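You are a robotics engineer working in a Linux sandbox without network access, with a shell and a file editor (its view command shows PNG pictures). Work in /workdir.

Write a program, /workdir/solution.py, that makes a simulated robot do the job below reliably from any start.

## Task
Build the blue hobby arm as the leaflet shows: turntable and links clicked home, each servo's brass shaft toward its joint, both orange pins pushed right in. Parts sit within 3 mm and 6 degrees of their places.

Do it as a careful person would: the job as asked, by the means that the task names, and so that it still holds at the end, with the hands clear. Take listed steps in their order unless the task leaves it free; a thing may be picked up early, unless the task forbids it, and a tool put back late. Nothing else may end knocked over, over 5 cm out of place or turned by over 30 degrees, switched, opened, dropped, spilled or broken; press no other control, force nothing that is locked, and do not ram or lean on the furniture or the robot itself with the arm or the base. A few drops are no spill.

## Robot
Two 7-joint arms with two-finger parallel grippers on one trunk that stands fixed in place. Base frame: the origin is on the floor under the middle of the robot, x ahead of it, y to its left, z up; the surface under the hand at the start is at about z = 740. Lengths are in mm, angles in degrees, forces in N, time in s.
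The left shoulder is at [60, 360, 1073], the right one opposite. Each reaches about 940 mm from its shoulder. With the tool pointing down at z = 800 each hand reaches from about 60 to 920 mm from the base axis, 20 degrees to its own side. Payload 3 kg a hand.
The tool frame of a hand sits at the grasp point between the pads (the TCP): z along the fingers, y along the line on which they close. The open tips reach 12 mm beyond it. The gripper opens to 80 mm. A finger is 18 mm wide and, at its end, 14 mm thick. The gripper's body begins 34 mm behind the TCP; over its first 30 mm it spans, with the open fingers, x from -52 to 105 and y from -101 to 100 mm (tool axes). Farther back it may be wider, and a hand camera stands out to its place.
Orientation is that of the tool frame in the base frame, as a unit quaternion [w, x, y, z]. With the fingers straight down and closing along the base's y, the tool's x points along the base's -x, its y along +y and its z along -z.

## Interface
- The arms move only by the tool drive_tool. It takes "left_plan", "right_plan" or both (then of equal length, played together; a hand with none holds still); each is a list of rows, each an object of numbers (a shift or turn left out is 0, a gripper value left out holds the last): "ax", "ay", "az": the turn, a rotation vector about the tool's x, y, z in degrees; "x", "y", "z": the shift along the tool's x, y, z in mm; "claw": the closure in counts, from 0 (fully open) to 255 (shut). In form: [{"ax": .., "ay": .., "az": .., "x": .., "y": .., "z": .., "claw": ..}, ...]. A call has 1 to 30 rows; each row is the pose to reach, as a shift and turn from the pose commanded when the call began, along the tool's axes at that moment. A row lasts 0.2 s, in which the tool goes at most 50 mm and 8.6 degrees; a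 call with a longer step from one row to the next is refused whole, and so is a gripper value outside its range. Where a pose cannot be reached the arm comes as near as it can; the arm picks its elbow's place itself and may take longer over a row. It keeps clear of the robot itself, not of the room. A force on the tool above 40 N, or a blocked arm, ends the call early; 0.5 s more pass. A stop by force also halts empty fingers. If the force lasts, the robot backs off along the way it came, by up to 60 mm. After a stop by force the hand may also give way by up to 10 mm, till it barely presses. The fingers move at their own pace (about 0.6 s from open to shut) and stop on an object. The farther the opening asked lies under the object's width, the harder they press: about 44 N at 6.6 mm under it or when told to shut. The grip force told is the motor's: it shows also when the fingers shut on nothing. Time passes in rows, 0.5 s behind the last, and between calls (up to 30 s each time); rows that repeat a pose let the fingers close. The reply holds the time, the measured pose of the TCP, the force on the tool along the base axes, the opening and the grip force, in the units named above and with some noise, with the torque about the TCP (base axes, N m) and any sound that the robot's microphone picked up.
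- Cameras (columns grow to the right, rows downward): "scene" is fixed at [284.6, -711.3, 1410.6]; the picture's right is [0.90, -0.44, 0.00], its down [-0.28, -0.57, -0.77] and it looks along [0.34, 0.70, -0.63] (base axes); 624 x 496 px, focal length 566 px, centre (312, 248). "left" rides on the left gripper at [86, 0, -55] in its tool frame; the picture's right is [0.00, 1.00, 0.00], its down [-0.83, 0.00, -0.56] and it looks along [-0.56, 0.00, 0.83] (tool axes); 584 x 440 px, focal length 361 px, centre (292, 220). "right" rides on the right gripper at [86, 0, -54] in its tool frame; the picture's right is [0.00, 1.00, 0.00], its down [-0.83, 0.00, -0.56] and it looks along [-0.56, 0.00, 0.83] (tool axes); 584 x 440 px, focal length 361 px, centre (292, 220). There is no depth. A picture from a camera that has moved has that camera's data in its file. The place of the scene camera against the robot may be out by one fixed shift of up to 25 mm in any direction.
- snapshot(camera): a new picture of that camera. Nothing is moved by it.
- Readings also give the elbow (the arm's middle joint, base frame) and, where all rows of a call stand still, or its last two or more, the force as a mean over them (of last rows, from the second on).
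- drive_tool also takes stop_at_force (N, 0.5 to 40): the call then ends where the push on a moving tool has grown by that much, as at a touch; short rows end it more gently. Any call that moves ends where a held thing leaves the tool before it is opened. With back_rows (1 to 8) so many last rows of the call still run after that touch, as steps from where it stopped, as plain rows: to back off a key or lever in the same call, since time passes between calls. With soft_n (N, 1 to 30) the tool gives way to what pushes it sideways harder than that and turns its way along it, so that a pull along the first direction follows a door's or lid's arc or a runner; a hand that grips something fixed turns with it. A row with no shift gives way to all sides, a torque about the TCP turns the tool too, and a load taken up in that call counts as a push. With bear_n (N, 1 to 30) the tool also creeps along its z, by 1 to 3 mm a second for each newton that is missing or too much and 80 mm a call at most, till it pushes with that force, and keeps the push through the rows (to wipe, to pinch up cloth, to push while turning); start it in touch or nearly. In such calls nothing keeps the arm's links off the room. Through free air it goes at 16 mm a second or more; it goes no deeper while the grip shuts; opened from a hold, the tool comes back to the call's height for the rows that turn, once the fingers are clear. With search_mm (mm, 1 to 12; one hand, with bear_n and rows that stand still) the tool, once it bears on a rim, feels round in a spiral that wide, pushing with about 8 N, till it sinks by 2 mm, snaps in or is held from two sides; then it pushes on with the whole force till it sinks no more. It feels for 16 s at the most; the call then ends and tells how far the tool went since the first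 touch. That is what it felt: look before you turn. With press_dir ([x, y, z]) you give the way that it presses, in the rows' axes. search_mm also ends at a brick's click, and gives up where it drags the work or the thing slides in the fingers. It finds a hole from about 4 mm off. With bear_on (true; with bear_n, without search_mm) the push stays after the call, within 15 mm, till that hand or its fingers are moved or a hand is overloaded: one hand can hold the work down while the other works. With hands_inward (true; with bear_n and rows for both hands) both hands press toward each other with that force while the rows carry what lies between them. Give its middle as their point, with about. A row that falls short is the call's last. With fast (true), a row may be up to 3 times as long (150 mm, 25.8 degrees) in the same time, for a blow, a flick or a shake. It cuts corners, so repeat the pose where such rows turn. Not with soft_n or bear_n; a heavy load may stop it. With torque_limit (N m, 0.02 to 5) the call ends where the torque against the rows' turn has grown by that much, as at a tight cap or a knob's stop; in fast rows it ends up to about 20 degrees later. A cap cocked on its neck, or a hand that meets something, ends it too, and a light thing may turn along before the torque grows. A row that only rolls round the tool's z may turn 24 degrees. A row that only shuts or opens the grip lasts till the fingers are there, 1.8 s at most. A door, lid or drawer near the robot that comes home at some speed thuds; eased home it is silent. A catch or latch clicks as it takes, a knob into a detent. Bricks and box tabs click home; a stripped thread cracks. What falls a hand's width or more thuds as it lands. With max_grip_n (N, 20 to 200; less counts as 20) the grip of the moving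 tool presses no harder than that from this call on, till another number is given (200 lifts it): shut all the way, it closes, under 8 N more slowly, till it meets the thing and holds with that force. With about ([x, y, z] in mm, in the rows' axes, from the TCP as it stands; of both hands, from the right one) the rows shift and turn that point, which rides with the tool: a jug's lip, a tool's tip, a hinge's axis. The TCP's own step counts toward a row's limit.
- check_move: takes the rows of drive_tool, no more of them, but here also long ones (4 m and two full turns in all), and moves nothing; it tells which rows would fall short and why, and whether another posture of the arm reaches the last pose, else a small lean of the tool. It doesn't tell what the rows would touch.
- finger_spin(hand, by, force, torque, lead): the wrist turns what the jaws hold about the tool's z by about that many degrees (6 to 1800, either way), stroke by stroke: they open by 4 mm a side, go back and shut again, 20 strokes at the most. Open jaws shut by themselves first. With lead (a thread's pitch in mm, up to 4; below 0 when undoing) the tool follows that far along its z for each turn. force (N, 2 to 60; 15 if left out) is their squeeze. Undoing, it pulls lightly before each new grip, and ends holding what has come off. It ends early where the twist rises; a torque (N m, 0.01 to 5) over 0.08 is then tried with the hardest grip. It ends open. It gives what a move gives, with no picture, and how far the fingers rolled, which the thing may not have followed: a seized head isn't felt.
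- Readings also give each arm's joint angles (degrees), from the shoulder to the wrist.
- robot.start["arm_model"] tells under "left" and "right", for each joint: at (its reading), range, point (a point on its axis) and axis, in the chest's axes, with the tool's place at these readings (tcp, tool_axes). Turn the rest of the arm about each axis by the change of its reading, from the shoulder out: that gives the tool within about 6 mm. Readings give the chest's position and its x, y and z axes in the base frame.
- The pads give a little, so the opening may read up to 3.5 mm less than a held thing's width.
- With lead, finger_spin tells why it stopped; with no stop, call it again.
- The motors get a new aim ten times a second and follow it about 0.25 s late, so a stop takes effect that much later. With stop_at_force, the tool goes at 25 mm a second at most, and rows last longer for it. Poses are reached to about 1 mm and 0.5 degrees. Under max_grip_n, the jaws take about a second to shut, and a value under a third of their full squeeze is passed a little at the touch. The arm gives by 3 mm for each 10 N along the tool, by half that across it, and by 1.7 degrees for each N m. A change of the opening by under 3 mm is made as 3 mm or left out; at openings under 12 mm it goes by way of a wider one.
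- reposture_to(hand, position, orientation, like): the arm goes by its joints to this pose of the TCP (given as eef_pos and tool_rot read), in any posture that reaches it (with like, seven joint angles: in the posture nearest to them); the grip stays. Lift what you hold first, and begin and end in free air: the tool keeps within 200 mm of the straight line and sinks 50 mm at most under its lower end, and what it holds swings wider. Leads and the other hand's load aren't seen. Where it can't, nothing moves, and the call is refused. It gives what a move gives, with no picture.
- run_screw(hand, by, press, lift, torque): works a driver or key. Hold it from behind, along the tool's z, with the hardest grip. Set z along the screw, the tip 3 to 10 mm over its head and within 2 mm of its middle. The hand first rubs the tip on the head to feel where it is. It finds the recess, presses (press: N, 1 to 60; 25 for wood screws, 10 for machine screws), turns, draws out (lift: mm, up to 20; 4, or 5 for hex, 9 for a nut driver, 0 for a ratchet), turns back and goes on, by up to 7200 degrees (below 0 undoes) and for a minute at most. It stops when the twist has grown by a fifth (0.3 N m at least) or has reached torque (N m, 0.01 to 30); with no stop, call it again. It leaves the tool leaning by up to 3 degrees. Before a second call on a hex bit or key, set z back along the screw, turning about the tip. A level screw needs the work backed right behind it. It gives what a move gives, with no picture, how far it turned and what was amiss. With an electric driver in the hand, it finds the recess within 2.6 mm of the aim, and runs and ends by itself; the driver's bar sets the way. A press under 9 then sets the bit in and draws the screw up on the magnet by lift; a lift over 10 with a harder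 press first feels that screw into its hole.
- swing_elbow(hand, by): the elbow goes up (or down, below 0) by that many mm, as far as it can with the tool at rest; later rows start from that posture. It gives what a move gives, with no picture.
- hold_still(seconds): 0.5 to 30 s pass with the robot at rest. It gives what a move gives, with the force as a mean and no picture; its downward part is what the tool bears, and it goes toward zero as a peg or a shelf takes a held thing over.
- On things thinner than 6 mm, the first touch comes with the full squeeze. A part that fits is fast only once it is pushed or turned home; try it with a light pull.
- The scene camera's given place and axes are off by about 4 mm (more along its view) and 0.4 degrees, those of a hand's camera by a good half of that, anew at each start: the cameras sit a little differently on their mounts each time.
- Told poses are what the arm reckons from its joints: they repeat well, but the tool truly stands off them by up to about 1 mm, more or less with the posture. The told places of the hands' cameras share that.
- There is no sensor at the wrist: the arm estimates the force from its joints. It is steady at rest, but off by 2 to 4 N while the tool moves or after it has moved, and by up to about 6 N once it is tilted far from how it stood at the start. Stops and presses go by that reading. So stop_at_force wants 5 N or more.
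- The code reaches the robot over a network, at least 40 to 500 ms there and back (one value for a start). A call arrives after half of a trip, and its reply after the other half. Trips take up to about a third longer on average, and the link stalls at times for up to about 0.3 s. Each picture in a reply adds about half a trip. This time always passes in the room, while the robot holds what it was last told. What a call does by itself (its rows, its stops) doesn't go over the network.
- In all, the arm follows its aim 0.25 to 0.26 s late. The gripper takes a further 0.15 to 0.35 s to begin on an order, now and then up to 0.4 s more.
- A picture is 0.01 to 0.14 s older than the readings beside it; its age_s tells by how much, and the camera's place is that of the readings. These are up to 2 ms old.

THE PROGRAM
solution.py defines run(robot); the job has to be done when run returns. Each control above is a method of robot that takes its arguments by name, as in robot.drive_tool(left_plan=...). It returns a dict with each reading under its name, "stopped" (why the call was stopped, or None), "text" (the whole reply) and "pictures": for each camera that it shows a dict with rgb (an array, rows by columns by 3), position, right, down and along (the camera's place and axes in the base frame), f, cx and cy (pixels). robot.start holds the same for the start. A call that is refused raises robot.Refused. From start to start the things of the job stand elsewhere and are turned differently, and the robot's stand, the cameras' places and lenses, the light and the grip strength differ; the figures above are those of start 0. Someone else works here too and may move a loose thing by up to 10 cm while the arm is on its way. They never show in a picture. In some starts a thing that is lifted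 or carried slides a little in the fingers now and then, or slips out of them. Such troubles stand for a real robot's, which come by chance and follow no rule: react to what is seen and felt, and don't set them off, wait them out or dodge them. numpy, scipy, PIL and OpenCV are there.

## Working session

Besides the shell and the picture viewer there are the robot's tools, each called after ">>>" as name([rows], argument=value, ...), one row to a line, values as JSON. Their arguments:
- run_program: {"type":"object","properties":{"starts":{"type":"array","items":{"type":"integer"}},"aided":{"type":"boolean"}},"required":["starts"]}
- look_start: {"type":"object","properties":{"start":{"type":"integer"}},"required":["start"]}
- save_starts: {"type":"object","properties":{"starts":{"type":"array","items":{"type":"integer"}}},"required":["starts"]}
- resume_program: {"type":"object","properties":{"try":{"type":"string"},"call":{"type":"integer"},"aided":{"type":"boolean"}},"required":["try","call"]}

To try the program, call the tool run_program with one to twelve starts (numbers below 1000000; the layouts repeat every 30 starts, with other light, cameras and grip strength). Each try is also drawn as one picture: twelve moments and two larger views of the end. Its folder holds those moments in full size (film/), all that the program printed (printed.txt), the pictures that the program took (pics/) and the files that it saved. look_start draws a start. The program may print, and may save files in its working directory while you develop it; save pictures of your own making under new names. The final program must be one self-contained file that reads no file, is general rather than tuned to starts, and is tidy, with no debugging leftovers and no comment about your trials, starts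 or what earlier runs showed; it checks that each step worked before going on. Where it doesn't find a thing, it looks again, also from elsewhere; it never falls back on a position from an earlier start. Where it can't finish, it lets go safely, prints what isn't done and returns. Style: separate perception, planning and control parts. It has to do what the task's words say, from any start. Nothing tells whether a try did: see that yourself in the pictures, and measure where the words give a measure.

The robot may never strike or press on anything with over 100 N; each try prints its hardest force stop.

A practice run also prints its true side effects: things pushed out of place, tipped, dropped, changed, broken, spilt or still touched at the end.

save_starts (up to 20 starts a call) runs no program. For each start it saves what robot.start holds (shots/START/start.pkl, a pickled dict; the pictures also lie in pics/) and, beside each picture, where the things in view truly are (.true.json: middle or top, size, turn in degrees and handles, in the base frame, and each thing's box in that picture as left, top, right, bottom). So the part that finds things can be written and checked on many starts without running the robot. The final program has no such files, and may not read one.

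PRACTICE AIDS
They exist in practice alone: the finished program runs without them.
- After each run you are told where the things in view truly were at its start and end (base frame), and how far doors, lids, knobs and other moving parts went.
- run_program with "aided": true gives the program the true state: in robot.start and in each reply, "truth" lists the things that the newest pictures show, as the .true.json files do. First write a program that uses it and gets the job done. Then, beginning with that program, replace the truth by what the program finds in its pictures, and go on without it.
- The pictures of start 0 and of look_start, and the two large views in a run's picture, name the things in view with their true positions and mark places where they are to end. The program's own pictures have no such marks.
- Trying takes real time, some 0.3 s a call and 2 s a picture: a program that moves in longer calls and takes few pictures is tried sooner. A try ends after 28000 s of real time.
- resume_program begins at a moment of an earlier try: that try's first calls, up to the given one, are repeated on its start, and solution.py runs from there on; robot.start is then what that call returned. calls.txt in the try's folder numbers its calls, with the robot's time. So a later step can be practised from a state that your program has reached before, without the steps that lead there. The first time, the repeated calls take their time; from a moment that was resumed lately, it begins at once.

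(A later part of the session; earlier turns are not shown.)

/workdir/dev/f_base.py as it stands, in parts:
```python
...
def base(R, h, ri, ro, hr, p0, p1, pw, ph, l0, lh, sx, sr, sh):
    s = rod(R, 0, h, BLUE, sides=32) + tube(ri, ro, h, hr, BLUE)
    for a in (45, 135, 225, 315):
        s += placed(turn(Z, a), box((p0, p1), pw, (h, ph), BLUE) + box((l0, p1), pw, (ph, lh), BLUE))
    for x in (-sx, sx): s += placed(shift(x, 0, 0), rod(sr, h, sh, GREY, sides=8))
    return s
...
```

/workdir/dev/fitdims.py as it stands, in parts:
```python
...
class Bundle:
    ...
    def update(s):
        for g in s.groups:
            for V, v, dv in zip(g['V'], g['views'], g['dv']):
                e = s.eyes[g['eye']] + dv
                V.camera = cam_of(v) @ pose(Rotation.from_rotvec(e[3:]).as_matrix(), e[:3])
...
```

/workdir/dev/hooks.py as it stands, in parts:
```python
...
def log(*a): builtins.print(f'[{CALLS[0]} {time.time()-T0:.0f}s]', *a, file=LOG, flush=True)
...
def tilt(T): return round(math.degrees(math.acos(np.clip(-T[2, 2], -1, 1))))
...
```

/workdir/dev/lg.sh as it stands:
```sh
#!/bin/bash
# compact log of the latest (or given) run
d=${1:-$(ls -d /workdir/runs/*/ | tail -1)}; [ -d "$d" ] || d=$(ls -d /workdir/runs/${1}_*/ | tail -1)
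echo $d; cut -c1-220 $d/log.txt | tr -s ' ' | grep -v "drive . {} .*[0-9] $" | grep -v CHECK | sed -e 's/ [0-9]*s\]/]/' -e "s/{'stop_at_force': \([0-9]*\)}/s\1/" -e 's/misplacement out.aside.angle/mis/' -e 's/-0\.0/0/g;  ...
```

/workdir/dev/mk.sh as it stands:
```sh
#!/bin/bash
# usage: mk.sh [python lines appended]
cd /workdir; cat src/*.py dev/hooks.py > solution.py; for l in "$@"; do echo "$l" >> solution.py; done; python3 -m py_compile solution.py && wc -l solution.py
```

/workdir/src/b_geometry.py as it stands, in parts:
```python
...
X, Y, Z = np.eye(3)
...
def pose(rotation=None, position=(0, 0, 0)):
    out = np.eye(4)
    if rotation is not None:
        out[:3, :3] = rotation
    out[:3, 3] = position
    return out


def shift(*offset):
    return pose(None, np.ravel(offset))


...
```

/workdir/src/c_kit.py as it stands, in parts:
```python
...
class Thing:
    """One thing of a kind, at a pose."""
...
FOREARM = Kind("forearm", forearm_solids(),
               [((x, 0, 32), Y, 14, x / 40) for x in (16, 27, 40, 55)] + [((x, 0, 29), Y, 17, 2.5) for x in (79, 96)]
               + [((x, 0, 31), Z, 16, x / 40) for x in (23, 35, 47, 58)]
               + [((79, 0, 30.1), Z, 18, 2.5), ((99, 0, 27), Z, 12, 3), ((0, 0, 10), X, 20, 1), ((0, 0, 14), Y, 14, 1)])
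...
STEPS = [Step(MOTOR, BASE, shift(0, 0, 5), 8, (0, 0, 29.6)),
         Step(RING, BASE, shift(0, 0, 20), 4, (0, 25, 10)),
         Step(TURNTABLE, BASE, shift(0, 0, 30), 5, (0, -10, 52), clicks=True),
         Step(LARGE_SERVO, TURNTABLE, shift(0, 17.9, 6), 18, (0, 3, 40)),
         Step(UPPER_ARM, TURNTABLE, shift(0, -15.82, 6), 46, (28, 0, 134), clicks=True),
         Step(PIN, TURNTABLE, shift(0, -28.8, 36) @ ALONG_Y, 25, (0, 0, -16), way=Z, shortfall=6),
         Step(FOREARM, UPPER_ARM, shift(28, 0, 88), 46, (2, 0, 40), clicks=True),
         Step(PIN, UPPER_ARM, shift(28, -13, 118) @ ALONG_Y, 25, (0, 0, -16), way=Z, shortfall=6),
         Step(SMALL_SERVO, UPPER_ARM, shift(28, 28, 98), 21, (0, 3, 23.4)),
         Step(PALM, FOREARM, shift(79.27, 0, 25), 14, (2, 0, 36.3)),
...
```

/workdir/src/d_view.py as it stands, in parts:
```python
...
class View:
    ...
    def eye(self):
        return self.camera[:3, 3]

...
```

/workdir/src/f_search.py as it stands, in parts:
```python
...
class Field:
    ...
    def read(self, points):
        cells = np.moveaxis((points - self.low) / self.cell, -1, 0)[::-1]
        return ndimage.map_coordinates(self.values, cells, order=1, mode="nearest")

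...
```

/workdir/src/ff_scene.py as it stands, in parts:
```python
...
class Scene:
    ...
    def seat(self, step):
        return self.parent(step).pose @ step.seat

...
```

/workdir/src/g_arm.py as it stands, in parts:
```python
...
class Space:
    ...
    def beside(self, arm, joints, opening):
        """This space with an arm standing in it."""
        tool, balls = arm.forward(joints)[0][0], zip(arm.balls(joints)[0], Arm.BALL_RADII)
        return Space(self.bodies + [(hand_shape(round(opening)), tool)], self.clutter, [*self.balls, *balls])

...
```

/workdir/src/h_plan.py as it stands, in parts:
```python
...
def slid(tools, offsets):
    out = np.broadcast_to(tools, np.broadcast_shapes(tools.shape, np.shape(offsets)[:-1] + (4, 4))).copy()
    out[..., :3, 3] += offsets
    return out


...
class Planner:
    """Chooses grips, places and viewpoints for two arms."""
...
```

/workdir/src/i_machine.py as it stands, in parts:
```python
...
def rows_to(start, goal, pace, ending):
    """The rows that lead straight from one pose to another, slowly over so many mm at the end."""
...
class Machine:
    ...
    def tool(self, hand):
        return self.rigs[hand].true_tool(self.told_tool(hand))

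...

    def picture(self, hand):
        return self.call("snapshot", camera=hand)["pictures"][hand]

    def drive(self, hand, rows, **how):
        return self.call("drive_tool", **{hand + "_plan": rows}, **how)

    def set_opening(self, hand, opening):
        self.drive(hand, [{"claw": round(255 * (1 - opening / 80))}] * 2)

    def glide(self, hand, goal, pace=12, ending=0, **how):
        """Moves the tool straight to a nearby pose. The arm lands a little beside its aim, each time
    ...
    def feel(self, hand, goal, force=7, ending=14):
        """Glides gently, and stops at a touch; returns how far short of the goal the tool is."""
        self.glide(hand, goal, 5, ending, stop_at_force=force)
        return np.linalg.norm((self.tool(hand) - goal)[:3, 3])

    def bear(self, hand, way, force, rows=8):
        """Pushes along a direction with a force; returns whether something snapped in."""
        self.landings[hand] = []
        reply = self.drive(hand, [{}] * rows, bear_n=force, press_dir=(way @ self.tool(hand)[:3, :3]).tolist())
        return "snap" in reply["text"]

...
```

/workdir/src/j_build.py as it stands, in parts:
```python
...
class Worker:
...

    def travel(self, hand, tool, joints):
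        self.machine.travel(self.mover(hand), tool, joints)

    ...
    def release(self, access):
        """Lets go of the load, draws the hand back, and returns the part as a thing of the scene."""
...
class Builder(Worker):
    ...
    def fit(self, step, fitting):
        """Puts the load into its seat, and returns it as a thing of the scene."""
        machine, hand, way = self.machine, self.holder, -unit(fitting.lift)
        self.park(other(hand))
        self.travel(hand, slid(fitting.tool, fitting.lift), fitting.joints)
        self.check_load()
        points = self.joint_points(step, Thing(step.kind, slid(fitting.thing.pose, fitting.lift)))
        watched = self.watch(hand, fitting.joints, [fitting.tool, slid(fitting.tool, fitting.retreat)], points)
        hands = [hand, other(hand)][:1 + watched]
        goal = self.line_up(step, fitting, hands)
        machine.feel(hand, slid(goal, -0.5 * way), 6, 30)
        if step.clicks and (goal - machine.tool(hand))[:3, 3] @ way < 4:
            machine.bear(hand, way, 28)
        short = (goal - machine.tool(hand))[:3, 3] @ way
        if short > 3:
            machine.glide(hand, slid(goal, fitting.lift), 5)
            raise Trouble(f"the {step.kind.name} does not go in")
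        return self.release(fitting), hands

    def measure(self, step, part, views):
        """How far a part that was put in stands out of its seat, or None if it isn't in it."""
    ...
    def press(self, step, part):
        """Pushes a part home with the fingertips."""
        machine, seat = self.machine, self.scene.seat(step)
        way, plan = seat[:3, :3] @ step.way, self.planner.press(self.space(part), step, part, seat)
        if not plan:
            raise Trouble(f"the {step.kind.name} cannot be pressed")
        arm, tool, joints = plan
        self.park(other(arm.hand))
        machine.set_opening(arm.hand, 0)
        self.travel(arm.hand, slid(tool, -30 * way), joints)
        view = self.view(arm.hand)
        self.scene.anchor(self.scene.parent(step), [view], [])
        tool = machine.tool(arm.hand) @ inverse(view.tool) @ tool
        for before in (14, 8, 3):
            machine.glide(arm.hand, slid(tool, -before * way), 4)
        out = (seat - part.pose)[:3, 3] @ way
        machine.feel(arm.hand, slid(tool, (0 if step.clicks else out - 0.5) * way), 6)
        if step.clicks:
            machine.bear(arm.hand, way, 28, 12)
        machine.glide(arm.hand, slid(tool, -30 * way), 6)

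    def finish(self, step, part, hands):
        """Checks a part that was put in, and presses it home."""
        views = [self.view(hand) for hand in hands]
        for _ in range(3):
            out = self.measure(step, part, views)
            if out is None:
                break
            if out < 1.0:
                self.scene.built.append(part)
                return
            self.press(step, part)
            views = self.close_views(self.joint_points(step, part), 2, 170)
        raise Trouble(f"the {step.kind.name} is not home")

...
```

```bash
cd /workdir && dev/lg.sh | tail -n +12
```

```text
[255] anchor turntable sup 0.80 [0.8] like 0.94 n 452 wob [0.4] [-0.2 -0.2 -0.1 0.1 0 0]
[259] drive l s6 [560.2 14.4 803.3] F [-0.3 1.7 0.8] w 0 
[268] anchor turntable sup 0.73 [0.75 0.7] like 0.97 n 981 wob [0.2 0.2] [0 0.1 0.1 0 -0.1 0]
[268] mis [0.31 0.79 3.79]
[273] review forearm sup 0.70 [0.7] like 0.99 n 412 wob [0.6] [0.1 0.1 1.3 1.1 0 0.2]
[273] GRASP forearm right grip [40. 0. 35.] w14 tilt 1 open 28 cost 0.2+0.1 at [ 748.2 -174.4 780.7]
[276] review forearm sup 0.73 [0.7 0.77] like 0.99 n 695 wob [0.4 0.2] [0 0.1 0.4 -0.2 0.2 -0.1]
[278] drive r s7 [748.0 -174.2 781.0] F [1.7 2.4 0] w 29.6 
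[280] drive r s15 [747.5 -174.2 841.0] F [-0.3 -0.2 0.1] w 13.3 
[280] FIT forearm right grip [40. -0. 35.] w14 tilt 0 open 28 cost 0.1+0.1 at [603.9 -52.4 898.8]
[286] anchor upper arm sup 0.74 [0.73 0.74] like 1.00 n 751 wob [0.2 0.1] [0 0.1 0.1 -0.1 0 0.2]
[286] in_jaws sup 0.79 [0.79 0.75] like 1.00 n 271 wob [0 0] [0.2 0.4 1.4 -0.8 1.3 -0.1]
[286] mis [60.24 1.24 1.36]
[290] goal [604.1 -53.1 900.1]
[291] drive r s6 [604.1 -53.1 901.4] F [0.2 0.2 2.4] w 13.3 
[292] drive r {'bear_n': 28} [605.7 -53.7 898.8] F [-5.1 -7.0 27.9] w 13.3 heard: snap pop
[294] drive r s12 [603.6 -52.9 940.4] F [-0.1 0.2 -0.2] w 28.1 
[296] anchor upper arm sup 0.73 [0.71 0.73] like 0.98 n 893 wob [0.6 0.4] [0.2 0.1 0.6 -0.1 0 0.3]
[296] mis [-0.34 0.2 0.4 ]
[301] review joint pin sup 0.85 [0.85] like 1.00 n 129 wob [0.1] [0 0.1 0.2 0.5 0.1 -0.1]
[301] GRASP joint pin right grip [ -7. 0. -10.] w16 tilt 0 open 30 cost 0.4+0.8 at [ 520. -190.5 754.8]
[304] review joint pin sup 0.84 [0.85 0.84] like 0.97 n 263 wob [0.1 0.1] [-0.1 0 0.1 0 -0.1 0]
[306] drive r s7 [520.6 -191.8 755.7] F [1.1 0.8 -0.7] w 31.2 
[308] drive r s15 [520.6 -191.7 815.4] F [0.1 0.3 -0.4] w 14.8 
[308] FIT joint pin right grip [ -7. -0. -10.] w16 tilt 0 open 30 cost 0.7+0.2 at [575. -12.7 901.6]
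[313] anchor upper arm sup 0.74 [0.76 0.73] like 0.96 n 341 wob [0.2 0.2] [0.1 0 0.2 0.2 -0.1 0]
[313] in_jaws sup 0.85 [0.9 0.73] like 0.70 n 109 wob [0 0] [0.6 0.3 1.1 -0.1 1.1 0]
[313] mis [35.14 1.28 1.17]
[317] goal [575.8 -13.7 903. ]
[318] drive r s6 [575.4 -13.7 902.9] F [0.2 1.3 -1.0] w 14.8 
[320] drive r s12 [575.5 -13.2 958.0] F [0 0.7 0] w 30 
[322] anchor upper arm sup 0.75 [0.79 0.7] like 0.95 n 605 wob [0.3 0.2] [0.3 -0.1 0.2 0.1 0 0.8]
[322] mis [6.9 0.96 3.59]
[322] PRESS
[329] anchor upper arm sup 0.77 [0.77] like 0.95 n 402 wob [0.4] [0 -0.2 0 0 -0.1 0.1]
[333] drive l s6 [564.0 -12.9 894.1] F [2.6 0.8 1.9] w 0 
[342] anchor upper arm sup 0.73 [0.7 0.76] like 0.97 n 839 wob [0.3 0.5] [0.1 -0.2 0.3 -0.1 0.2 1.1]
[342] mis [0.31 0.47 2.38]
[348] review small servo sup 0.79 [0.79] like 0.67 n 143 wob [0.1] [0.1 -0.3 0 -0.6 -0.1 0.1]
[348] GRASP small servo right grip [ 0. -0. 27.] w12 tilt 10 open 26 cost 0.1+0.2 at [509.7 36.8 767.8]
[356] review small servo sup 0.76 [0.79 0.74] like 0.73 n 322 wob [0.2 0.2] [0.1 0 -0.1 -0.5 0 -0.3]
[358] drive r s7 [509.9 36.6 767.0] F [-1.0 0.9 -0.1] w 25.8 
[360] drive r s15 [509.6 36.8 826.7] F [0 -0.4 0.3] w 11.0 
[360] FIT small servo right grip [-0. -0. 27.] w12 tilt 10 open 26 cost 0.3+0.5 at [632.6 -12. 902.5]
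[366] anchor upper arm sup 0.77 [0.82 0.75] like 0.94 n 847 wob [0.3 0.2] [0.1 0.1 -0.1 0.1 0 0.3]
[366] in_jaws sup 0.68 [0.68 0.68] like 0.57 n 186 wob [0 0] [0.2 0.3 -0.8 -0.2 0 -0.1]
[366] mis [36.72 0.73 0.44]
[370] goal [632.9 -12.4 901.9]
[371] drive r s6 [633.0 -12.6 903.2] F [0.6 0.9 5.0] w 11.0 
[373] drive r s12 [623.5 -13.3 956.0] F [1.5 1.4 -0.2] w 25.8 
[375] anchor upper arm sup 0.80 [0.83 0.79] like 0.95 n 802 wob [0 0.2] [0 0.1 0 0 0 0]
[375] mis [1.4 0.33 1.3 ]
[375] PRESS
[380] anchor upper arm sup 0.78 [0.78] like 0.95 n 340 wob [0.2] [0.1 0 -0.1 0 0.1 0.1]
[384] drive r s6 [635.4 -12.2 911.9] F [-0.4 -0.3 0.5] w 0 
[389] anchor upper arm sup 0.76 [0.77 0.75] like 0.98 n 913 wob [0.2 0.1] [0.1 -0.1 0.1 -0.1 0.1 -0.2]
[389] mis [1.45 0.26 0.68]
[389] PRESS
[395] anchor upper arm sup 0.78 [0.78] like 0.94 n 384 wob [0.2] [-0.1 0 -0.1 0.2 -0.2 0.2]
[399] drive l s6 [637.1 -12.7 912.6] F [0.5 -0.6 5.9] w 0 
[407] anchor upper arm sup 0.76 [0.78 0.74] like 0.99 n 846 wob [0.2 0.2] [0.1 0 0.2 -0.1 0.2 -0.1]
[407] mis [1.38 0.36 1.29]
[407] PRESS
[410] anchor upper arm sup 0.75 [0.75] like 0.95 n 370 wob [0.1] [0 0 0 0 -0.1 -0.1]
[414] drive r s6 [635.6 -11.7 911.8] F [-0.1 -0.1 4.4] w 0 
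[419] PRINT Trying again: the small servo is not home.
[421] review small servo sup 0.65 [0.65] like 0.64 n 119 wob [0.1] [0.3 0 0 -0.3 -0.6 -0.5]
[421] GRASP small servo right grip [ 0. 1. 27.] w12 tilt 1 open 26 cost 0.2+0.2 at [633.9 -11.7 904. ]
[424] review small servo sup 0.71 [0.65 0.82] like 0.65 n 191 wob [0.1 0.2] [0.1 0 -0.2 -0.4 0 0.5]
[426] drive r s7 [634.0 -11.9 904.1] F [1.1 0.3 1.8] w 25.8 
[428] drive r s15 [634.5 -11.8 963.7] F [1.0 1.5 0.3] w 11.0 
[428] FIT small servo right grip [-0. 1. 27.] w12 tilt 0 open 26 cost 0.2+0.2 at [634.1 -11.8 902.6]
[433] anchor upper arm sup 0.77 [0.78 0.76] like 0.93 n 597 wob [0.3 0.2] [0 0.2 0 0 -0.1 0]
[433] in_jaws sup 0.73 [0.74 0.71] like 0.50 n 175 wob [0 0] [0.5 0.3 0.2 -0.5 2.8 0.1]
[433] mis [36.35 1.52 2.89]
[436] anchor upper arm sup 0.78 [0.8 0.75] like 0.92 n 587 wob [0.1 0.2] [-0.1 0 -0.1 0 0 0.1]
[436] in_jaws sup 0.75 [0.81 0.63] like 0.49 n 175 wob [0 0] [-0.1 0 -0.3 0 -1.9 -0.1]
[436] mis [35.7 0.69 1.68]
[440] goal [634.2 -12.2 902.6]
[441] drive r s6 [634.6 -12.2 904.1] F [0.3 -1.0 3.8] w 11.0 
[443] drive r s12 [635.0 -12.6 957.4] F [1.5 -0.1 -0.3] w 25.8 
[445] anchor upper arm sup 0.77 [0.77 0.77] like 0.94 n 566 wob [0.2 0.2] [0 0 0 0.1 0.1 0.1]
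[445] mis [1.55 0.15 1.31]
[445] PRESS
[450] anchor upper arm sup 0.78 [0.78] like 0.94 n 236 wob [0.3] [0.1 -0.2 0 -0.3 0 -0.2]
[454] drive r s6 [635.9 -11.9 911.8] F [-0.3 -1.2 3.5] w 0 
[459] anchor upper arm sup 0.79 [0.82 0.76] like 0.97 n 841 wob [0.1 0.3] [-0.1 0 0.2 0.2 0.2 0.1]
[459] mis [1.4 0.7 2.02]
[459] PRESS
[462] anchor upper arm sup 0.78 [0.78] like 0.97 n 293 wob [0.3] [0 0.2 0 0.2 -0.2 0.2]
[466] drive r s6 [635.7 -11.4 911.8] F [1.2 0 2.5] w 0 
[471] anchor upper arm sup 0.78 [0.79 0.78] like 0.98 n 911 wob [0.1 0.2] [0 0 0.1 -0.1 0.1 -0.1]
[471] mis [1.5 0.61 0.55]
[471] PRESS
[474] anchor upper arm sup 0.79 [0.79] like 0.97 n 295 wob [0.2] [0 0 -0.1 0.1 -0.1 -0.1]
[478] drive r s6 [635.5 -11.8 911.9] F [1.2 0.9 3.0] w 0 
[483] PRINT Trying again: the small servo is not home.
```

```bash
cd /workdir && sed -i 's/shift(28, 28, 98), 21/shift(28, 28, 99.3), 20/' src/c_kit.py && cat > /tmp/exp.py <<'E'
def wrench(b,h,F0,M0):
    r=b.machine.readings; F=-(np.array(r[h+'_ft_force'])-F0); M=-(np.array(r[h+'_ft_torque'])-M0)
    c=b.scene.base.pose[:3,3]+30*Z; lever=(b.machine.tool(h)[:3,3]-c)/1000
    log('R',r[h+'_eef_pos'],'on work F',F.round(1),'Mtcp',M,'M',M+np.cross(lever,F),[l for l in r['text'].split('\n') if 'heard' in l])
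def EXPERIMENT(b):
    m=b.machine; h='right'; R=m.tool(h)[:3,:3]
    F0,M0=np.array([0,0,0.]),np.array(m.readings[h+'_ft_torque'])
    for d in [(0,0,-0.8)]*13:
        r=m.robot.drive_tool(right_plan=[dict(zip('xyz',(np.array(d)@R).tolist()))]*3); m.readings.update(r); wrench(b,h,F0,M0)
        if 'pop' in r['text']: break
RESUME='/workdir/runs/025_start25/cp280.pkl'
E
dev/mk.sh "$(cat /tmp/exp.py)"
```

```text
2484 solution.py
```

>>> resume_program(try="025_start25", call=291)

```text
start 25: the program ran to its end; ended at 632 s after 11 calls; force stops 0; side effects: wa fore is still touched; picture: runs/026_start25/film.png
truly, at the start (base frame, mm): base motor middle [447.0, -136.0, 755.0], turned 140.0 degrees; ring bearing middle [483.0, 111.0, 745.0], turned 131.0 degrees; large servo middle [716.0, 46.0, 760.0], turned -57.0 degrees; small servo middle [510.0, 37.0, 752.0], turned -64.0 degrees; gripper palm middle [614.0, -132.0, 756.0], turned 140.0 degrees; gripper finger middle [493.0, -335.0, 749.0], turned -70.0 degrees; gripper finger middle [487.0, -22.0, 749.0], turned 63.0 degrees; joint pin middle [535.0, -113.0, 748.0], turned -103.0 degrees; joint pin middle [535.0, -192.0, 748.0], turned -93.0 degrees; turntable middle [646.0, 182.0, 766.0], turned -61.0 degrees; upper arm link middle [757.0, -50.0, 812.0], turned -87.0 degrees; forearm link middle [749.0, -182.0, 764.0], turned -87.0 degrees; finger stand middle [565.0, -255.0, 747.0], turned -90.0 degrees; target cup middle [545.0, -410.0, 762.0], turned 90.0 degrees; target cup middle [655.0, -410.0, 762.0], turned 90.0 degrees; screw pack middle [555.0, 445.0, 748.0], turned -98.0 degrees
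truly, at the end (base frame, mm): large servo middle [639.0, 15.0, 796.0], turned -90.0 degrees; small servo middle [510.0, 37.0, 752.0], turned -64.0 degrees; gripper palm middle [344.0, -57.0, 756.0], turned 30.0 degrees; gripper finger middle [493.0, -335.0, 749.0], turned -70.0 degrees; gripper finger middle [344.0, 87.0, 749.0], turned 60.0 degrees; joint pin middle [595.0, 16.0, 806.0], turned -94.0 degrees; joint pin middle [535.0, -192.0, 748.0], turned -93.0 degrees; turntable middle [620.0, 15.0, 796.0], turned -90.0 degrees; upper arm link middle [620.0, -2.0, 843.0], turned -89.0 degrees; forearm link middle [605.0, -61.0, 883.0], turned -89.0 degrees; link stand middle [748.0, -165.0, 753.0], turned -87.0 degrees; finger stand middle [565.0, -255.0, 747.0], turned -90.0 degrees; hobby arm leaflet middle [922.0, -61.0, 873.0], turned -91.0 degrees; target cup middle [655.0, -410.0, 762.0], turned 90.0 degrees; target cup middle [545.0, -410.0, 762.0], turned 90.0 degrees
truly, parts that move: white spares box inner wall turns from 90 (shut) to 0 (open) degrees: -0 at the start, -0 to -0 on the way, -0 at the end; white spares box wall top turns from 90 (shut) to 0 (open) degrees: -0 at the start, -0 to -0 on the way, -0 at the end; white spares box right front ear turns from 90 (shut) to 0 (open) degrees: -0 at the start, -0 to -0 on the way, -0 at the end; white spares box right side turns from 90 (shut) to 0 (open) degrees: -0 at the start, -0 to -0 on the way, -0 at the end; white spares box right back ear turns from 90 (shut) to 0 (open) degrees: 0 at the start, 0 to 0 on the way, 0 at the end; white spares box front wall turns from 90 (shut) to 0 (open) degrees: -0 at the start, -0 to -0 on the way, -0 at the end; white spares box right lid wing turns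 from 90 (shut) to 0 (open) degrees: 0 at the start, 0 to 0 on the way, 0 at the end
280 calls 64s;
```

```bash
cd /workdir && dev/lg.sh
```

```text
/workdir/runs/026_start25/
[280] R [604.1 -53.2 901.3] on work F [-0.1 -0.1 -3. ] Mtcp [01 01 0.01] M [ 0.21 07 0. ] []
[280] R [604.2 -53.1 901.2] on work F [ 0.3 0.1 -4.7] Mtcp [02 02 -0. ] M [ 0.29 05 0.02] []
[280] R [604.3 -53.0 901.2] on work F [ 0.9 0.5 -6.6] Mtcp [01 04 -0. ] M [ 0.37 02 0.05] []
[280] R [604.4 -53.0 901.1] on work F [ 1.7 1.2 -8.8] Mtcp [03 08 01] M [0.41 0.01 0.09] []
[280] R [604.4 -53.0 901.1] on work F [ 1.8 1. -8.6] Mtcp [-0. 06 02] M [0.46 0.05 0.09] []
[280] R [604.4 -53.0 901.1] on work F [ 2.5 1.8 -10.7] Mtcp [02 09 02] M [0.47 0.08 0.12] []
[280] R [604.5 -53.0 901.1] on work F [ 3.2 2.2 -12.6] Mtcp [03 -0.12 03] M [0.54 0.11 0.16] []
[280] R [604.5 -53.1 901.0] on work F [ 3.9 2.6 -14.5] Mtcp [02 -0.13 04] M [0.63 0.17 0.19] []
[280] R [604.5 -53.1 900.9] on work F [ 4. 2.7 -14.5] Mtcp [04 -0.1 04] M [0.6 0.21 0.19] []
[280] R [604.6 -53.1 900.8] on work F [ 4.9 3.4 -16.2] Mtcp [08 -0.1 06] M [0.58 0.3 0.22] []
[280] R [604.5 -53.2 899.7] on work F [ 4.5 2.6 -15.9] Mtcp [03 04 -0.19] M [0.72 0.31 0.08] ['heard: snap pop']
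```

```bash
cd /workdir && sed -i 's/46, (2, 0, 40), clicks/46, (27, 0, 38.9), clicks/' src/c_kit.py && cat > /tmp/exp.py <<'E'
def EXPERIMENT(b):
    m=b.machine; h='right'; step=STEPS[6]
    class A: opening=28; retreat=55*Z
    part=b.release(A); b.finish(step,part,['right','left'])
RESUME='/workdir/runs/025_start25/cp280.pkl'
E
dev/mk.sh "$(cat /tmp/exp.py)"
```

```text
2478 solution.py
```

>>> resume_program(try="025_start25", call=291)

```text
start 25: the program ran to its end; ended at 655 s after 19 calls; force stops 0; side effects: none; picture: runs/027_start25/film.png
truly, at the start (base frame, mm): base motor middle [447.0, -136.0, 755.0], turned 140.0 degrees; ring bearing middle [483.0, 111.0, 745.0], turned 131.0 degrees; large servo middle [716.0, 46.0, 760.0], turned -57.0 degrees; small servo middle [510.0, 37.0, 752.0], turned -64.0 degrees; gripper palm middle [614.0, -132.0, 756.0], turned 140.0 degrees; gripper finger middle [493.0, -335.0, 749.0], turned -70.0 degrees; gripper finger middle [487.0, -22.0, 749.0], turned 63.0 degrees; joint pin middle [535.0, -113.0, 748.0], turned -103.0 degrees; joint pin middle [535.0, -192.0, 748.0], turned -93.0 degrees; turntable middle [646.0, 182.0, 766.0], turned -61.0 degrees; upper arm link middle [757.0, -50.0, 812.0], turned -87.0 degrees; forearm link middle [749.0, -182.0, 764.0], turned -87.0 degrees; finger stand middle [565.0, -255.0, 747.0], turned -90.0 degrees; target cup middle [545.0, -410.0, 762.0], turned 90.0 degrees; target cup middle [655.0, -410.0, 762.0], turned 90.0 degrees; screw pack middle [555.0, 445.0, 748.0], turned -98.0 degrees
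truly, at the end (base frame, mm): large servo middle [639.0, 16.0, 796.0], turned -90.0 degrees; small servo middle [510.0, 37.0, 752.0], turned -64.0 degrees; gripper palm middle [344.0, -57.0, 756.0], turned 30.0 degrees; gripper finger middle [493.0, -335.0, 749.0], turned -70.0 degrees; gripper finger middle [344.0, 87.0, 749.0], turned 60.0 degrees; joint pin middle [596.0, 17.0, 806.0], turned -94.0 degrees; joint pin middle [535.0, -192.0, 748.0], turned -93.0 degrees; turntable middle [621.0, 16.0, 796.0], turned -90.0 degrees; upper arm link middle [620.0, -1.0, 843.0], turned -89.0 degrees; forearm link middle [606.0, -59.0, 884.0], turned -89.0 degrees; link stand middle [748.0, -165.0, 753.0], turned -87.0 degrees; hobby arm leaflet middle [922.0, -61.0, 873.0], turned -91.0 degrees; finger stand middle [565.0, -255.0, 747.0], turned -90.0 degrees; target cup middle [655.0, -410.0, 762.0], turned 90.0 degrees; target cup middle [545.0, -410.0, 762.0], turned 90.0 degrees
299 calls 26s; press
```

```bash
cd /workdir && dev/lg.sh
```

```text
/workdir/runs/027_start25/
[282] drive r s12 [603.8 -53.1 955.2] F [-1.1 -0.1 -0.4] w 28.1 
[284] anchor upper arm sup 0.74 [0.77 0.73] like 1.00 n 887 wob [0.2 0.1] [0.1 -0.1 0.1 0 0 0.1]
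[284] mis [1.88 0.37 0.38]
[284] PRESS
[289] anchor upper arm sup 0.60 [0.6] like 1.00 n 173 wob [0.3] [0.1 -0.1 0.1 0 0 0]
[293] drive r s6 [602.8 -45.6 918.8] F [1.1 -0.3 0.7] w 0 
[294] drive r {'bear_n': 28} [604.5 -44.9 915.9] F [-4.6 -8.4 27.8] w 0 heard: snap pop
[299] anchor upper arm sup 0.76 [0.73 0.78] like 0.98 n 1021 wob [0.6 0.5] [0.5 0.6 -0.1 -0.1 0 0]
[299] mis [0.04 0.21 0.21]
```

```bash
cd /workdir && cat > /tmp/exp.py <<'E'
def wrench(b,h,F0,M0):
    r=b.machine.readings; F=-(np.array(r[h+'_ft_force'])-F0); M=-(np.array(r[h+'_ft_torque'])-M0)
    c=b.scene.base.pose[:3,3]+30*Z; lever=(b.machine.tool(h)[:3,3]-c)/1000
    log('R',r[h+'_eef_pos'],'on work F',F.round(1),'Mtcp',M,'M',M+np.cross(lever,F),[l for l in r['text'].split('\n') if 'heard' in l])
def EXPERIMENT(b):
    m=b.machine; h='right'; R=m.tool(h)[:3,:3]
    F0,M0=np.array([0,0,0.]),np.array(m.readings[h+'_ft_torque'])
    for d in [(-0.22,-0.1,-1)]*13:
        r=m.robot.drive_tool(right_plan=[dict(zip('xyz',(np.array(d)@R).tolist()))]*3); m.readings.update(r); wrench(b,h,F0,M0)
        if 'heard' in r['text']: break
RESUME='/workdir/runs/025_start25/cp280.pkl'
E
dev/mk.sh "$(cat /tmp/exp.py)"; grep -n "" runs/027_start25/calls.txt | tail -8
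```

```text
2484 solution.py
303:303 638.4 s drive_tool
304:304 639.8 s drive_tool
305:305 642.9 s drive_tool
306:306 645.1 s drive_tool
307:307 648.6 s reposture_to
308:308 648.8 s snapshot
309:309 654.6 s reposture_to
310:310 654.8 s snapshot
```

>>> resume_program(try="027_start25", call=304)

```text
start 25: the program ran to its end; ended at 653 s after 10 calls; force stops 0; side effects: wa fore is still touched; picture: runs/028_start25/film.png
truly, at the start (base frame, mm): base motor middle [447.0, -136.0, 755.0], turned 140.0 degrees; ring bearing middle [483.0, 111.0, 745.0], turned 131.0 degrees; large servo middle [716.0, 46.0, 760.0], turned -57.0 degrees; small servo middle [510.0, 37.0, 752.0], turned -64.0 degrees; gripper palm middle [614.0, -132.0, 756.0], turned 140.0 degrees; gripper finger middle [493.0, -335.0, 749.0], turned -70.0 degrees; gripper finger middle [487.0, -22.0, 749.0], turned 63.0 degrees; joint pin middle [535.0, -113.0, 748.0], turned -103.0 degrees; joint pin middle [535.0, -192.0, 748.0], turned -93.0 degrees; turntable middle [646.0, 182.0, 766.0], turned -61.0 degrees; upper arm link middle [757.0, -50.0, 812.0], turned -87.0 degrees; forearm link middle [749.0, -182.0, 764.0], turned -87.0 degrees; finger stand middle [565.0, -255.0, 747.0], turned -90.0 degrees; target cup middle [545.0, -410.0, 762.0], turned 90.0 degrees; target cup middle [655.0, -410.0, 762.0], turned 90.0 degrees; screw pack middle [555.0, 445.0, 748.0], turned -98.0 degrees
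truly, at the end (base frame, mm): large servo middle [638.0, 15.0, 796.0], turned -90.0 degrees; small servo middle [510.0, 37.0, 752.0], turned -64.0 degrees; gripper palm middle [344.0, -57.0, 756.0], turned 30.0 degrees; gripper finger middle [493.0, -335.0, 749.0], turned -70.0 degrees; gripper finger middle [344.0, 87.0, 749.0], turned 60.0 degrees; joint pin middle [595.0, 15.0, 806.0], turned -94.0 degrees; joint pin middle [535.0, -192.0, 748.0], turned -93.0 degrees; turntable middle [620.0, 15.0, 796.0], turned -90.0 degrees; upper arm link middle [619.0, -2.0, 843.0], turned -90.0 degrees; forearm link middle [605.0, -60.0, 883.0], turned -89.0 degrees; link stand middle [748.0, -165.0, 753.0], turned -87.0 degrees; finger stand middle [565.0, -255.0, 747.0], turned -90.0 degrees; hobby arm leaflet middle [922.0, -61.0, 873.0], turned -91.0 degrees; target cup middle [655.0, -410.0, 762.0], turned 90.0 degrees; target cup middle [545.0, -410.0, 762.0], turned 90.0 degrees
280 calls 20s;
```

```bash
cd /workdir && dev/lg.sh
```

```text
/workdir/runs/028_start25/
[280] R [603.0 -45.6 917.9] on work F [-1. 0.9 -2.9] Mtcp [01 04 0.03] M [ 0.03 -0.23 05] []
[280] R [603.1 -45.5 917.8] on work F [-0.6 1.2 -5.4] Mtcp [-0. 07 0.02] M [ 0.15 -0.25 04] []
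[280] R [602.6 -45.6 917.7] on work F [-2.2 -0.3 -6.7] Mtcp [05 -0.13 0.05] M [ 0.4 -0.57 08] []
[280] R [602.5 -45.6 917.7] on work F [-2. -0.3 -6.7] Mtcp [05 -0.14 0.05] M [ 0.4 -0.55 07] []
[280] R [602.6 -45.7 917.7] on work F [-0.7 -0. -8.7] Mtcp [07 -0.14 0.04] M [ 0.46 -0.39 -0. ] []
[280] R [602.5 -45.6 917.6] on work F [ -1.9 -0. -10.3] Mtcp [05 -0.15 0.05] M [ 0.58 -0.6 07] []
[280] R [602.5 -45.6 917.6] on work F [ -1.4 0.7 -12.2] Mtcp [07 -0.15 0.05] M [ 0.57 -0.56 05] []
[280] R [602.6 -45.6 917.5] on work F [ -0.8 1.4 -14.2] Mtcp [08 -0.16 0.03] M [ 0.58 -0.51 04] []
[280] R [602.5 -45.7 917.4] on work F [ -0.1 2.2 -16. ] Mtcp [09 -0.15 0.02] M [ 0.56 -0.43 02] []
[280] R [602.4 -45.8 916.3] on work F [ -2. 1.8 -15.6] Mtcp [06 -0.1 0.02] M [ 0.63 -0.65 -0.13] ['heard: snap']
```

```bash
cd /workdir && python3 - <<'E'
p='src/i_machine.py'; s=open(p).read()
a=s.index('    def bear('); b=s.index('    def travel(')
s=s[:a]+'''    def push(self, hand, way, limit):
        """Pushes along a direction, step by step and with no force to the side, till something snaps in or the
        force is at its limit; then goes back. Returns whether it snapped."""
        unloaded, axes, gone, snapped = self.force(hand), self.tool(hand)[:3, :3], np.zeros(3), False
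        while not snapped and gone @ way < limit:
            felt = self.force(hand) - unloaded
            if -felt @ way > limit:
                break
            step = (1.8 if -felt @ way < 9 else 1) * way + np.clip(0.3 * (felt - felt @ way * way), -0.7, 0.7)
            reply = self.drive(hand, [dict(zip("xyz", (step @ axes).tolist()))] * 3)
            gone, snapped = gone + step, "snap" in reply["text"]
            if reply["stopped"]:
                return snapped
        self.drive(hand, rows_to(np.eye(4), shift(-gone @ axes), 4, 0))
        return snapped

'''+s[b:]
s=s.replace('''    def picture(self''','''    def force(self, hand):
        return np.array(self.readings[hand + "_ft_force"])

    def picture(self''')
open(p,'w').write(s)

p='src/j_build.py'; s=open(p).read()
s=s.replace('''        if step.clicks and (goal - machine.tool(hand))[:3, 3] @ way < 4:
            machine.bear(hand, way, 28)
''','')
s=s.replace("machine.feel(hand, slid(goal, -0.5 * way), 6, 30)","machine.feel(hand, slid(goal, -(1.5 if step.clicks else 0.5) * way), 6, 30)")
s=s.replace("        if short > 3:","        if short > 4:")
s=s.replace('''        machine.feel(arm.hand, slid(tool, (0 if step.clicks else out - 0.5) * way), 6)
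        if step.clicks:
            machine.bear(arm.hand, way, 28, 12)
''','''        if step.clicks:
            machine.push(arm.hand, way, 31)
        else:
            machine.feel(arm.hand, slid(tool, (out - 0.5) * way), 6)
''')
s=s.replace('''        for _ in range(3):
            out = self.measure(step, part, views)
            if out is None:
                break
            if out < 1.0:
''','''        for presses in range(4):
            out = self.measure(step, part, views)
            if out is None:
                break
            if out < 1.0 and (presses or not step.clicks):
''')
open(p,'w').write(s)
E
dev/mk.sh "RESUME='/workdir/runs/025_start25/cp280.pkl'; MAX_TROUBLES=2"
```

```text
2486 solution.py
```

>>> resume_program(try="025_start25", call=280)

```text
start 25: the program ran to its end; ended at 879 s after 149 calls; force stops 0; side effects: none; picture: runs/029_start25/film.png
truly, at the start (base frame, mm): base motor middle [447.0, -136.0, 755.0], turned 140.0 degrees; ring bearing middle [483.0, 111.0, 745.0], turned 131.0 degrees; large servo middle [716.0, 46.0, 760.0], turned -57.0 degrees; small servo middle [510.0, 37.0, 752.0], turned -64.0 degrees; gripper palm middle [614.0, -132.0, 756.0], turned 140.0 degrees; gripper finger middle [493.0, -335.0, 749.0], turned -70.0 degrees; gripper finger middle [487.0, -22.0, 749.0], turned 63.0 degrees; joint pin middle [535.0, -113.0, 748.0], turned -103.0 degrees; joint pin middle [535.0, -192.0, 748.0], turned -93.0 degrees; turntable middle [646.0, 182.0, 766.0], turned -61.0 degrees; upper arm link middle [757.0, -50.0, 812.0], turned -87.0 degrees; forearm link middle [749.0, -182.0, 764.0], turned -87.0 degrees; finger stand middle [565.0, -255.0, 747.0], turned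 -90.0 degrees; target cup middle [545.0, -410.0, 762.0], turned 90.0 degrees; target cup middle [655.0, -410.0, 762.0], turned 90.0 degrees; screw pack middle [555.0, 445.0, 748.0], turned -98.0 degrees
truly, at the end (base frame, mm): base motor middle [619.0, 15.0, 760.0], turned -172.0 degrees; ring bearing middle [620.0, 16.0, 765.0], turned 150.0 degrees; large servo middle [642.0, -134.0, 750.0], turned 64.0 degrees; small servo middle [530.0, -168.0, 795.0], turned -9.0 degrees; gripper palm middle [546.0, -213.0, 759.0], turned -61.0 degrees; gripper finger middle [493.0, -335.0, 749.0], turned -70.0 degrees; gripper finger middle [344.0, 87.0, 749.0], turned 60.0 degrees; joint pin middle [511.0, -80.0, 762.0], turned -71.0 degrees; turntable middle [519.0, -70.0, 785.0], turned -12.0 degrees; upper arm link middle [526.0, -120.0, 783.0], turned -12.0 degrees; forearm link middle [570.0, -172.0, 760.0], turned -12.0 degrees; link stand middle [748.0, -165.0, 753.0], turned -87.0 degrees; finger stand middle [565.0, -256.0, 747.0], turned -89.0 degrees; hobby arm leaflet middle [922.0, -61.0, 873.0], turned -91.0 degrees; target cup middle [655.0, -410.0, 762.0], turned 90.0 degrees; target cup middle [545.0, -410.0, 762.0], turned 90.0 degrees
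truly, parts that move: white spares box inner wall turns from 90 (shut) to 0 (open) degrees: -0 at the start, -0 to -0 on the way, -0 at the end; white spares box wall top turns from 90 (shut) to 0 (open) degrees: -0 at the start, -0 to -0 on the way, -0 at the end; white spares box right front ear turns from 90 (shut) to 0 (open) degrees: -0 at the start, -0 to -0 on the way, -0 at the end; white spares box right side turns from 90 (shut) to 0 (open) degrees: -0 at the start, -0 to -0 on the way, -0 at the end; white spares box right back ear turns from 90 (shut) to 0 (open) degrees: 0 at the start, 0 to 0 on the way, 0 at the end; white spares box front wall turns from 90 (shut) to 0 (open) degrees: -0 at the start, -0 to -0 on the way, -0 at the end; white spares box right lid wing turns from 90 (shut) to 0 (open) degrees: 0 at the start, 0 to 0 on the way, 0 at the end
429 calls 187s; press; press; 425:the gripper palm is not home.; 429:the gripper palm is not where it was.
```

```bash
cd /workdir && dev/lg.sh | grep -v -E "review|anchor"
```

```text
/workdir/runs/029_start25/
[280] FIT forearm right grip [40. -0. 35.] w14 tilt 0 open 28 cost 0.1+0.1 at [603.9 -52.4 898.8]
[286] in_jaws sup 0.81 [0.81] like 1.00 n 215 wob [0] [0.3 0.3 1.0 -0.1 0.8 0]
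[286] mis [60.51 0.4 0.66]
[290] goal [603.8 -52.5 899.6]
[291] drive r s6 [604.2 -52.6 901.6] F [0.2 -0.2 2.8] w 13.3 
[293] drive r s12 [604.0 -52.7 956.4] F [-0.6 0.7 -0.9] w 28.1 
[295] mis [1.31 0.48 0.66]
[295] PRESS
[312] drive r {} [602.4 -47.6 915.6] F [-1.8 -1.7 16.4] w 0 heard: snap pop
[318] mis [0.03 0.24 0.21]
[321] GRASP joint pin right grip [ -7. 0. -10.] w16 tilt 0 open 30 cost 0.4+0.8 at [ 520. -190.5 754.8]
[326] drive r s7 [519.6 -190.8 755.1] F [-0.2 -0.6 2.9] w 30 
[328] drive r s15 [519.8 -190.6 814.8] F [1.3 0.9 -0.1] w 14.8 
[328] FIT joint pin right grip [ -7. -0. -10.] w16 tilt 0 open 30 cost 0.7+0.2 at [574.9 -12.7 901. ]
[333] in_jaws sup 0.82 [0.92 0.64] like 0.72 n 118 wob [0 0] [-0.4 0.3 0.2 0.2 0.7 0.3]
[333] mis [33.59 0.67 0.9 ]
[337] goal [574. -13.1 900.6]
[338] drive r s6 [573.3 -13.7 900.9] F [-0.6 0.3 0.7] w 14.8 
[340] drive r s12 [573.2 -13.6 956.1] F [0.3 0.7 -0.7] w 30 
[342] mis [6.99 0.89 3.2 ]
[342] PRESS
[353] drive l s6 [562.9 -13.0 892.7] F [2.8 2.3 1.0] w 0 
[363] mis [0.55 0.88 2.71]
[369] GRASP small servo right grip [ 0. 1. 23.] w12 tilt 10 open 26 cost 0.2+0.2 at [510.4 37.1 763.9]
[379] drive r s7 [510.5 37.9 763.5] F [-0.2 0.8 2.1] w 25.8 
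[381] drive r s15 [510.7 38.1 823.7] F [-0.2 -0.5 1.1] w 11.0 
[381] FIT small servo right grip [-0. 1. 23.] w12 tilt 10 open 26 cost 0.5+0.7 at [633.1 -12.3 899.1]
[387] in_jaws sup 0.69 [0.72 0.62] like 0.51 n 168 wob [0 0] [1.3 0.2 -0.5 -0.2 0.9 0.1]
[387] mis [34.55 1.39 1.16]
[391] goal [634.4 -12.5 899.8]
[392] drive r s6 [634.2 -12.3 900.6] F [0.6 1.0 1.4] w 11.0 
[394] drive r s12 [624.5 -12.6 954.7] F [-0.3 0.7 0.1] w 26.2 
[396] mis [-0.12 0.38 0.94]
[401] GRASP gripper palm left grip [ 2. 0. 40.] w11.6 tilt 15 open 26 cost 0.2+0.2 at [337.8 -59.8 779.6]
[409] drive l s7 [339.3 -58.7 779.7] F [-0.3 0.6 0.8] w 25.8 
[411] drive l s15 [339.3 -58.0 839.6] F [1.0 -0.4 -0.7] w 11.0 
[411] FIT gripper palm left grip [ 2. -0. 40.] w11.6 tilt 0 open 26 cost 0.2+0.2 at [604.9 -93.7 928.8]
[416] in_jaws sup 0.68 [0.72 0.66] like 0.64 n 760 wob [0 0] [1.3 0.2 0.9 0 -0.5 0.1]
[416] mis [28.23 1.68 0.53]
[420] goal [606.9 -94.1 929.7]
[421] drive l s6 [606.7 -94.8 931.0] F [0.6 -1.5 3.3] w 11.0 
[423] drive l s12 [607.2 -93.8 984.8] F [1.3 1.0 -1.0] w 25.8 
[425] measure None
[425] PRINT Trying again: the gripper palm is not home.
[429] PRINT Trying again: the gripper palm is not where it was.
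```

```bash
cd /workdir && sed -n '/PRESS/,/anchor.*\[.* .*\] like/p' runs/029_start25/log.txt | head -22 | tr -s ' '
```

```text
[295 54s] PRESS
[298 56s] drive r {} [604.3, -52.8, 956.5] F [0.7, 0.5, 0.2] w 0.0 
[300 57s] anchor upper arm sup 0.76 [0.76] like 1.00 n 164 wob [0.1] [0.0, -0.0, 0.0, 0.2, -0.1, 0.2]
[301 58s] drive r {} [603.5, -45.1, 931.5] F [1.5, 1.3, 1.1] w 0.0 
[302 58s] drive r {} [604.3, -45.0, 926.1] F [1.8, 0.6, 0.8] w 0.0 
[303 58s] drive r {} [604.3, -45.6, 921.3] F [-0.4, 0.9, 0.7] w 0.0 
[304 59s] drive r {} [604.2, -45.7, 919.4] F [-1.1, 1.2, 0.5] w 0.0 
[305 59s] drive r {} [603.6, -45.7, 918.0] F [-1.6, 1.4, 1.7] w 0.0 
[306 60s] drive r {} [603.8, -45.7, 917.9] F [-2.1, 0.6, 5.0] w 0.0 
[307 61s] drive r {} [603.5, -45.8, 917.8] F [-1.0, -0.3, 8.4] w 0.0 
[308 61s] drive r {} [603.6, -45.8, 917.7] F [-1.8, -1.1, 10.6] w 0.0 
[309 62s] drive r {} [603.6, -45.9, 917.6] F [-1.4, 0.3, 12.0] w 0.0 
[310 63s] drive r {} [603.3, -46.0, 917.6] F [0.1, 0.0, 13.8] w 0.0 
[311 63s] drive r {} [603.6, -46.0, 917.5] F [-2.1, -0.9, 16.2] w 0.0 
[312 64s] drive r {} [602.4, -47.6, 915.6] F [-1.8, -1.7, 16.4] w 0.0 heard: snap, pop
[313 65s] drive r {} [603.6, -45.5, 920.9] F [0.8, 0.5, -0.4] w 0.0 
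[314 66s] drive r {} [603.2, -45.5, 948.5] F [2.6, 1.0, 0.6] w 0.0 
[318 73s] anchor upper arm sup 0.79 [0.79, 0.78] like 1.00 n 1058 wob [0.2, 0.2] [-0.0, 0.0, -0.1, -0.3, 0.1, -0.2]
[342 99s] PRESS
[345 101s] drive l {} [609.2, 171.7, 1008.2] F [1.1, 0.1, 1.3] w 0.0 
[349 104s] anchor upper arm sup 0.79 [0.79] like 0.97 n 392 wob [0.4] [-0.0, -0.2, -0.1, -0.1, -0.2, 0.1]
[350 105s] drive l {} [542.6, -13.0, 893.1] F [2.6, 1.9, 1.5] w 0.0 
```

```bash
cd /workdir && cat > /tmp/exp.py <<'E'
def EXPERIMENT(b):
    m=b.machine; sc=b.scene; b.holder=b.load=None; sc.things.append(Thing(FOREARM,sc.seat(STEPS[6])))
    step=STEPS[3]; part=sc.built[4]
    space=b.space(part).beside(m.arms['right'],m.joints('right'),0)
    arm,tool,joints=Planner({'left':m.arms['left']}).press(space,step,part,part.pose); log('tilt',tilt(tool),tool[:3,3],tool[:3,2])
    m.set_opening('left',0); b.travel('left',slid(tool,30*Z),joints); m.glide('left',slid(tool,3*Z),5)
    ax=m.tool('left')[:3,:3]; F0=m.force('left')
    while (m.force('left')-F0)[2]<15:
        f=m.force('left')-F0; m.drive('left',[dict(zip('xyz',((-2*Z+0.3*f*(1,1,0))@ax).tolist()))]*3)
    log('R holder',m.force('left')-F0)
    m.drive('right',[{}]*12,bear_n=28,press_dir=(-Z@m.tool('right')[:3,:3]).tolist()); log('R holder',m.force('left')-F0)
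    m.glide('right',slid(m.tool('right'),30*Z),6)
    m.glide('left',slid(m.tool('left'),30*Z),6)
RESUME='/workdir/runs/025_start25/cp280.pkl'
E
dev/mk.sh "$(cat /tmp/exp.py)"
```

```text
2499 solution.py
```

>>> resume_program(try="027_start25", call=304)

```text
start 25: the program ran to its end; ended at 643 s after 1 calls; force stops 0; side effects: none; picture: runs/030_start25/film.png
truly, at the start (base frame, mm): base motor middle [447.0, -136.0, 755.0], turned 140.0 degrees; ring bearing middle [483.0, 111.0, 745.0], turned 131.0 degrees; large servo middle [716.0, 46.0, 760.0], turned -57.0 degrees; small servo middle [510.0, 37.0, 752.0], turned -64.0 degrees; gripper palm middle [614.0, -132.0, 756.0], turned 140.0 degrees; gripper finger middle [493.0, -335.0, 749.0], turned -70.0 degrees; gripper finger middle [487.0, -22.0, 749.0], turned 63.0 degrees; joint pin middle [535.0, -113.0, 748.0], turned -103.0 degrees; joint pin middle [535.0, -192.0, 748.0], turned -93.0 degrees; turntable middle [646.0, 182.0, 766.0], turned -61.0 degrees; upper arm link middle [757.0, -50.0, 812.0], turned -87.0 degrees; forearm link middle [749.0, -182.0, 764.0], turned -87.0 degrees; finger stand middle [565.0, -255.0, 747.0], turned -90.0 degrees; target cup middle [545.0, -410.0, 762.0], turned 90.0 degrees; target cup middle [655.0, -410.0, 762.0], turned 90.0 degrees; screw pack middle [555.0, 445.0, 748.0], turned -98.0 degrees
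truly, at the end (base frame, mm): large servo middle [638.0, 15.0, 796.0], turned -90.0 degrees; small servo middle [510.0, 37.0, 752.0], turned -64.0 degrees; gripper palm middle [344.0, -57.0, 756.0], turned 30.0 degrees; gripper finger middle [493.0, -335.0, 749.0], turned -70.0 degrees; gripper finger middle [344.0, 87.0, 749.0], turned 60.0 degrees; joint pin middle [595.0, 15.0, 806.0], turned -94.0 degrees; joint pin middle [535.0, -192.0, 748.0], turned -93.0 degrees; turntable middle [620.0, 15.0, 796.0], turned -90.0 degrees; upper arm link middle [619.0, -2.0, 843.0], turned -90.0 degrees; forearm link middle [605.0, -60.0, 885.0], turned -89.0 degrees; link stand middle [748.0, -165.0, 753.0], turned -87.0 degrees; finger stand middle [565.0, -255.0, 747.0], turned -90.0 degrees; hobby arm leaflet middle [922.0, -61.0, 873.0], turned -91.0 degrees; target cup middle [655.0, -410.0, 762.0], turned 90.0 degrees; target cup middle [545.0, -410.0, 762.0], turned 90.0 degrees; white spares box inner wall middle [461.0, 660.0, 741.0], turned to -0.0 degrees (shut 90.0, open 0.0)
truly, parts that move: white spares box inner wall turns from 90 (shut) to 0 (open) degrees: -0 at the start, -0 to -0 on the way, -0 at the end
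281 calls 4s;    ~~~~~~~~~~~~~~~~~~~^^^^^^^^^^^^^^^^^^^^^^^^^^^^^^^^
  File "solution.py", line 1930, in travel
    raise Trouble(f"the {hand} arm has no free way")
<run_path>.Trouble: the left arm has no free way
```

```bash
cd /workdir && dev/lg.sh
```

```text
/workdir/runs/030_start25/
[280] tilt 61 [644.51 19.76 830.02] [-0.55 -0.68 -0.49]
[281] Traceback (most recent call last):
 File "solution.py" line 2478 in run
 EXPERIMENT(b) if EXPERIMENT else b.assemble()
 ~~~~~~~~~~^^^
 File "solution.py" line 2491 in EXPERIMENT
 m.set_opening('left',0); b.travel('left',slid(tool,30*Z),joints); m.glide('left',slid(tool,3*Z),5)
 ~~~~~~~~^^^^^^^^^^^^^^^^^^^^^^^^^^^^^^^
 File "solution.py" line 1981 in travel
 self.machine.travel(self.mover(hand) tool joints)
 ~~~~~~~~~~~~~~~~~~~^^^^^^^^^^^^^^^^^^^^^^^^^^^^^^^^
 File "solution.py" line 1930 in travel
 raise Trouble(f"the {hand} arm has no free way")
<run_path>.Trouble: the left arm has no free way
```

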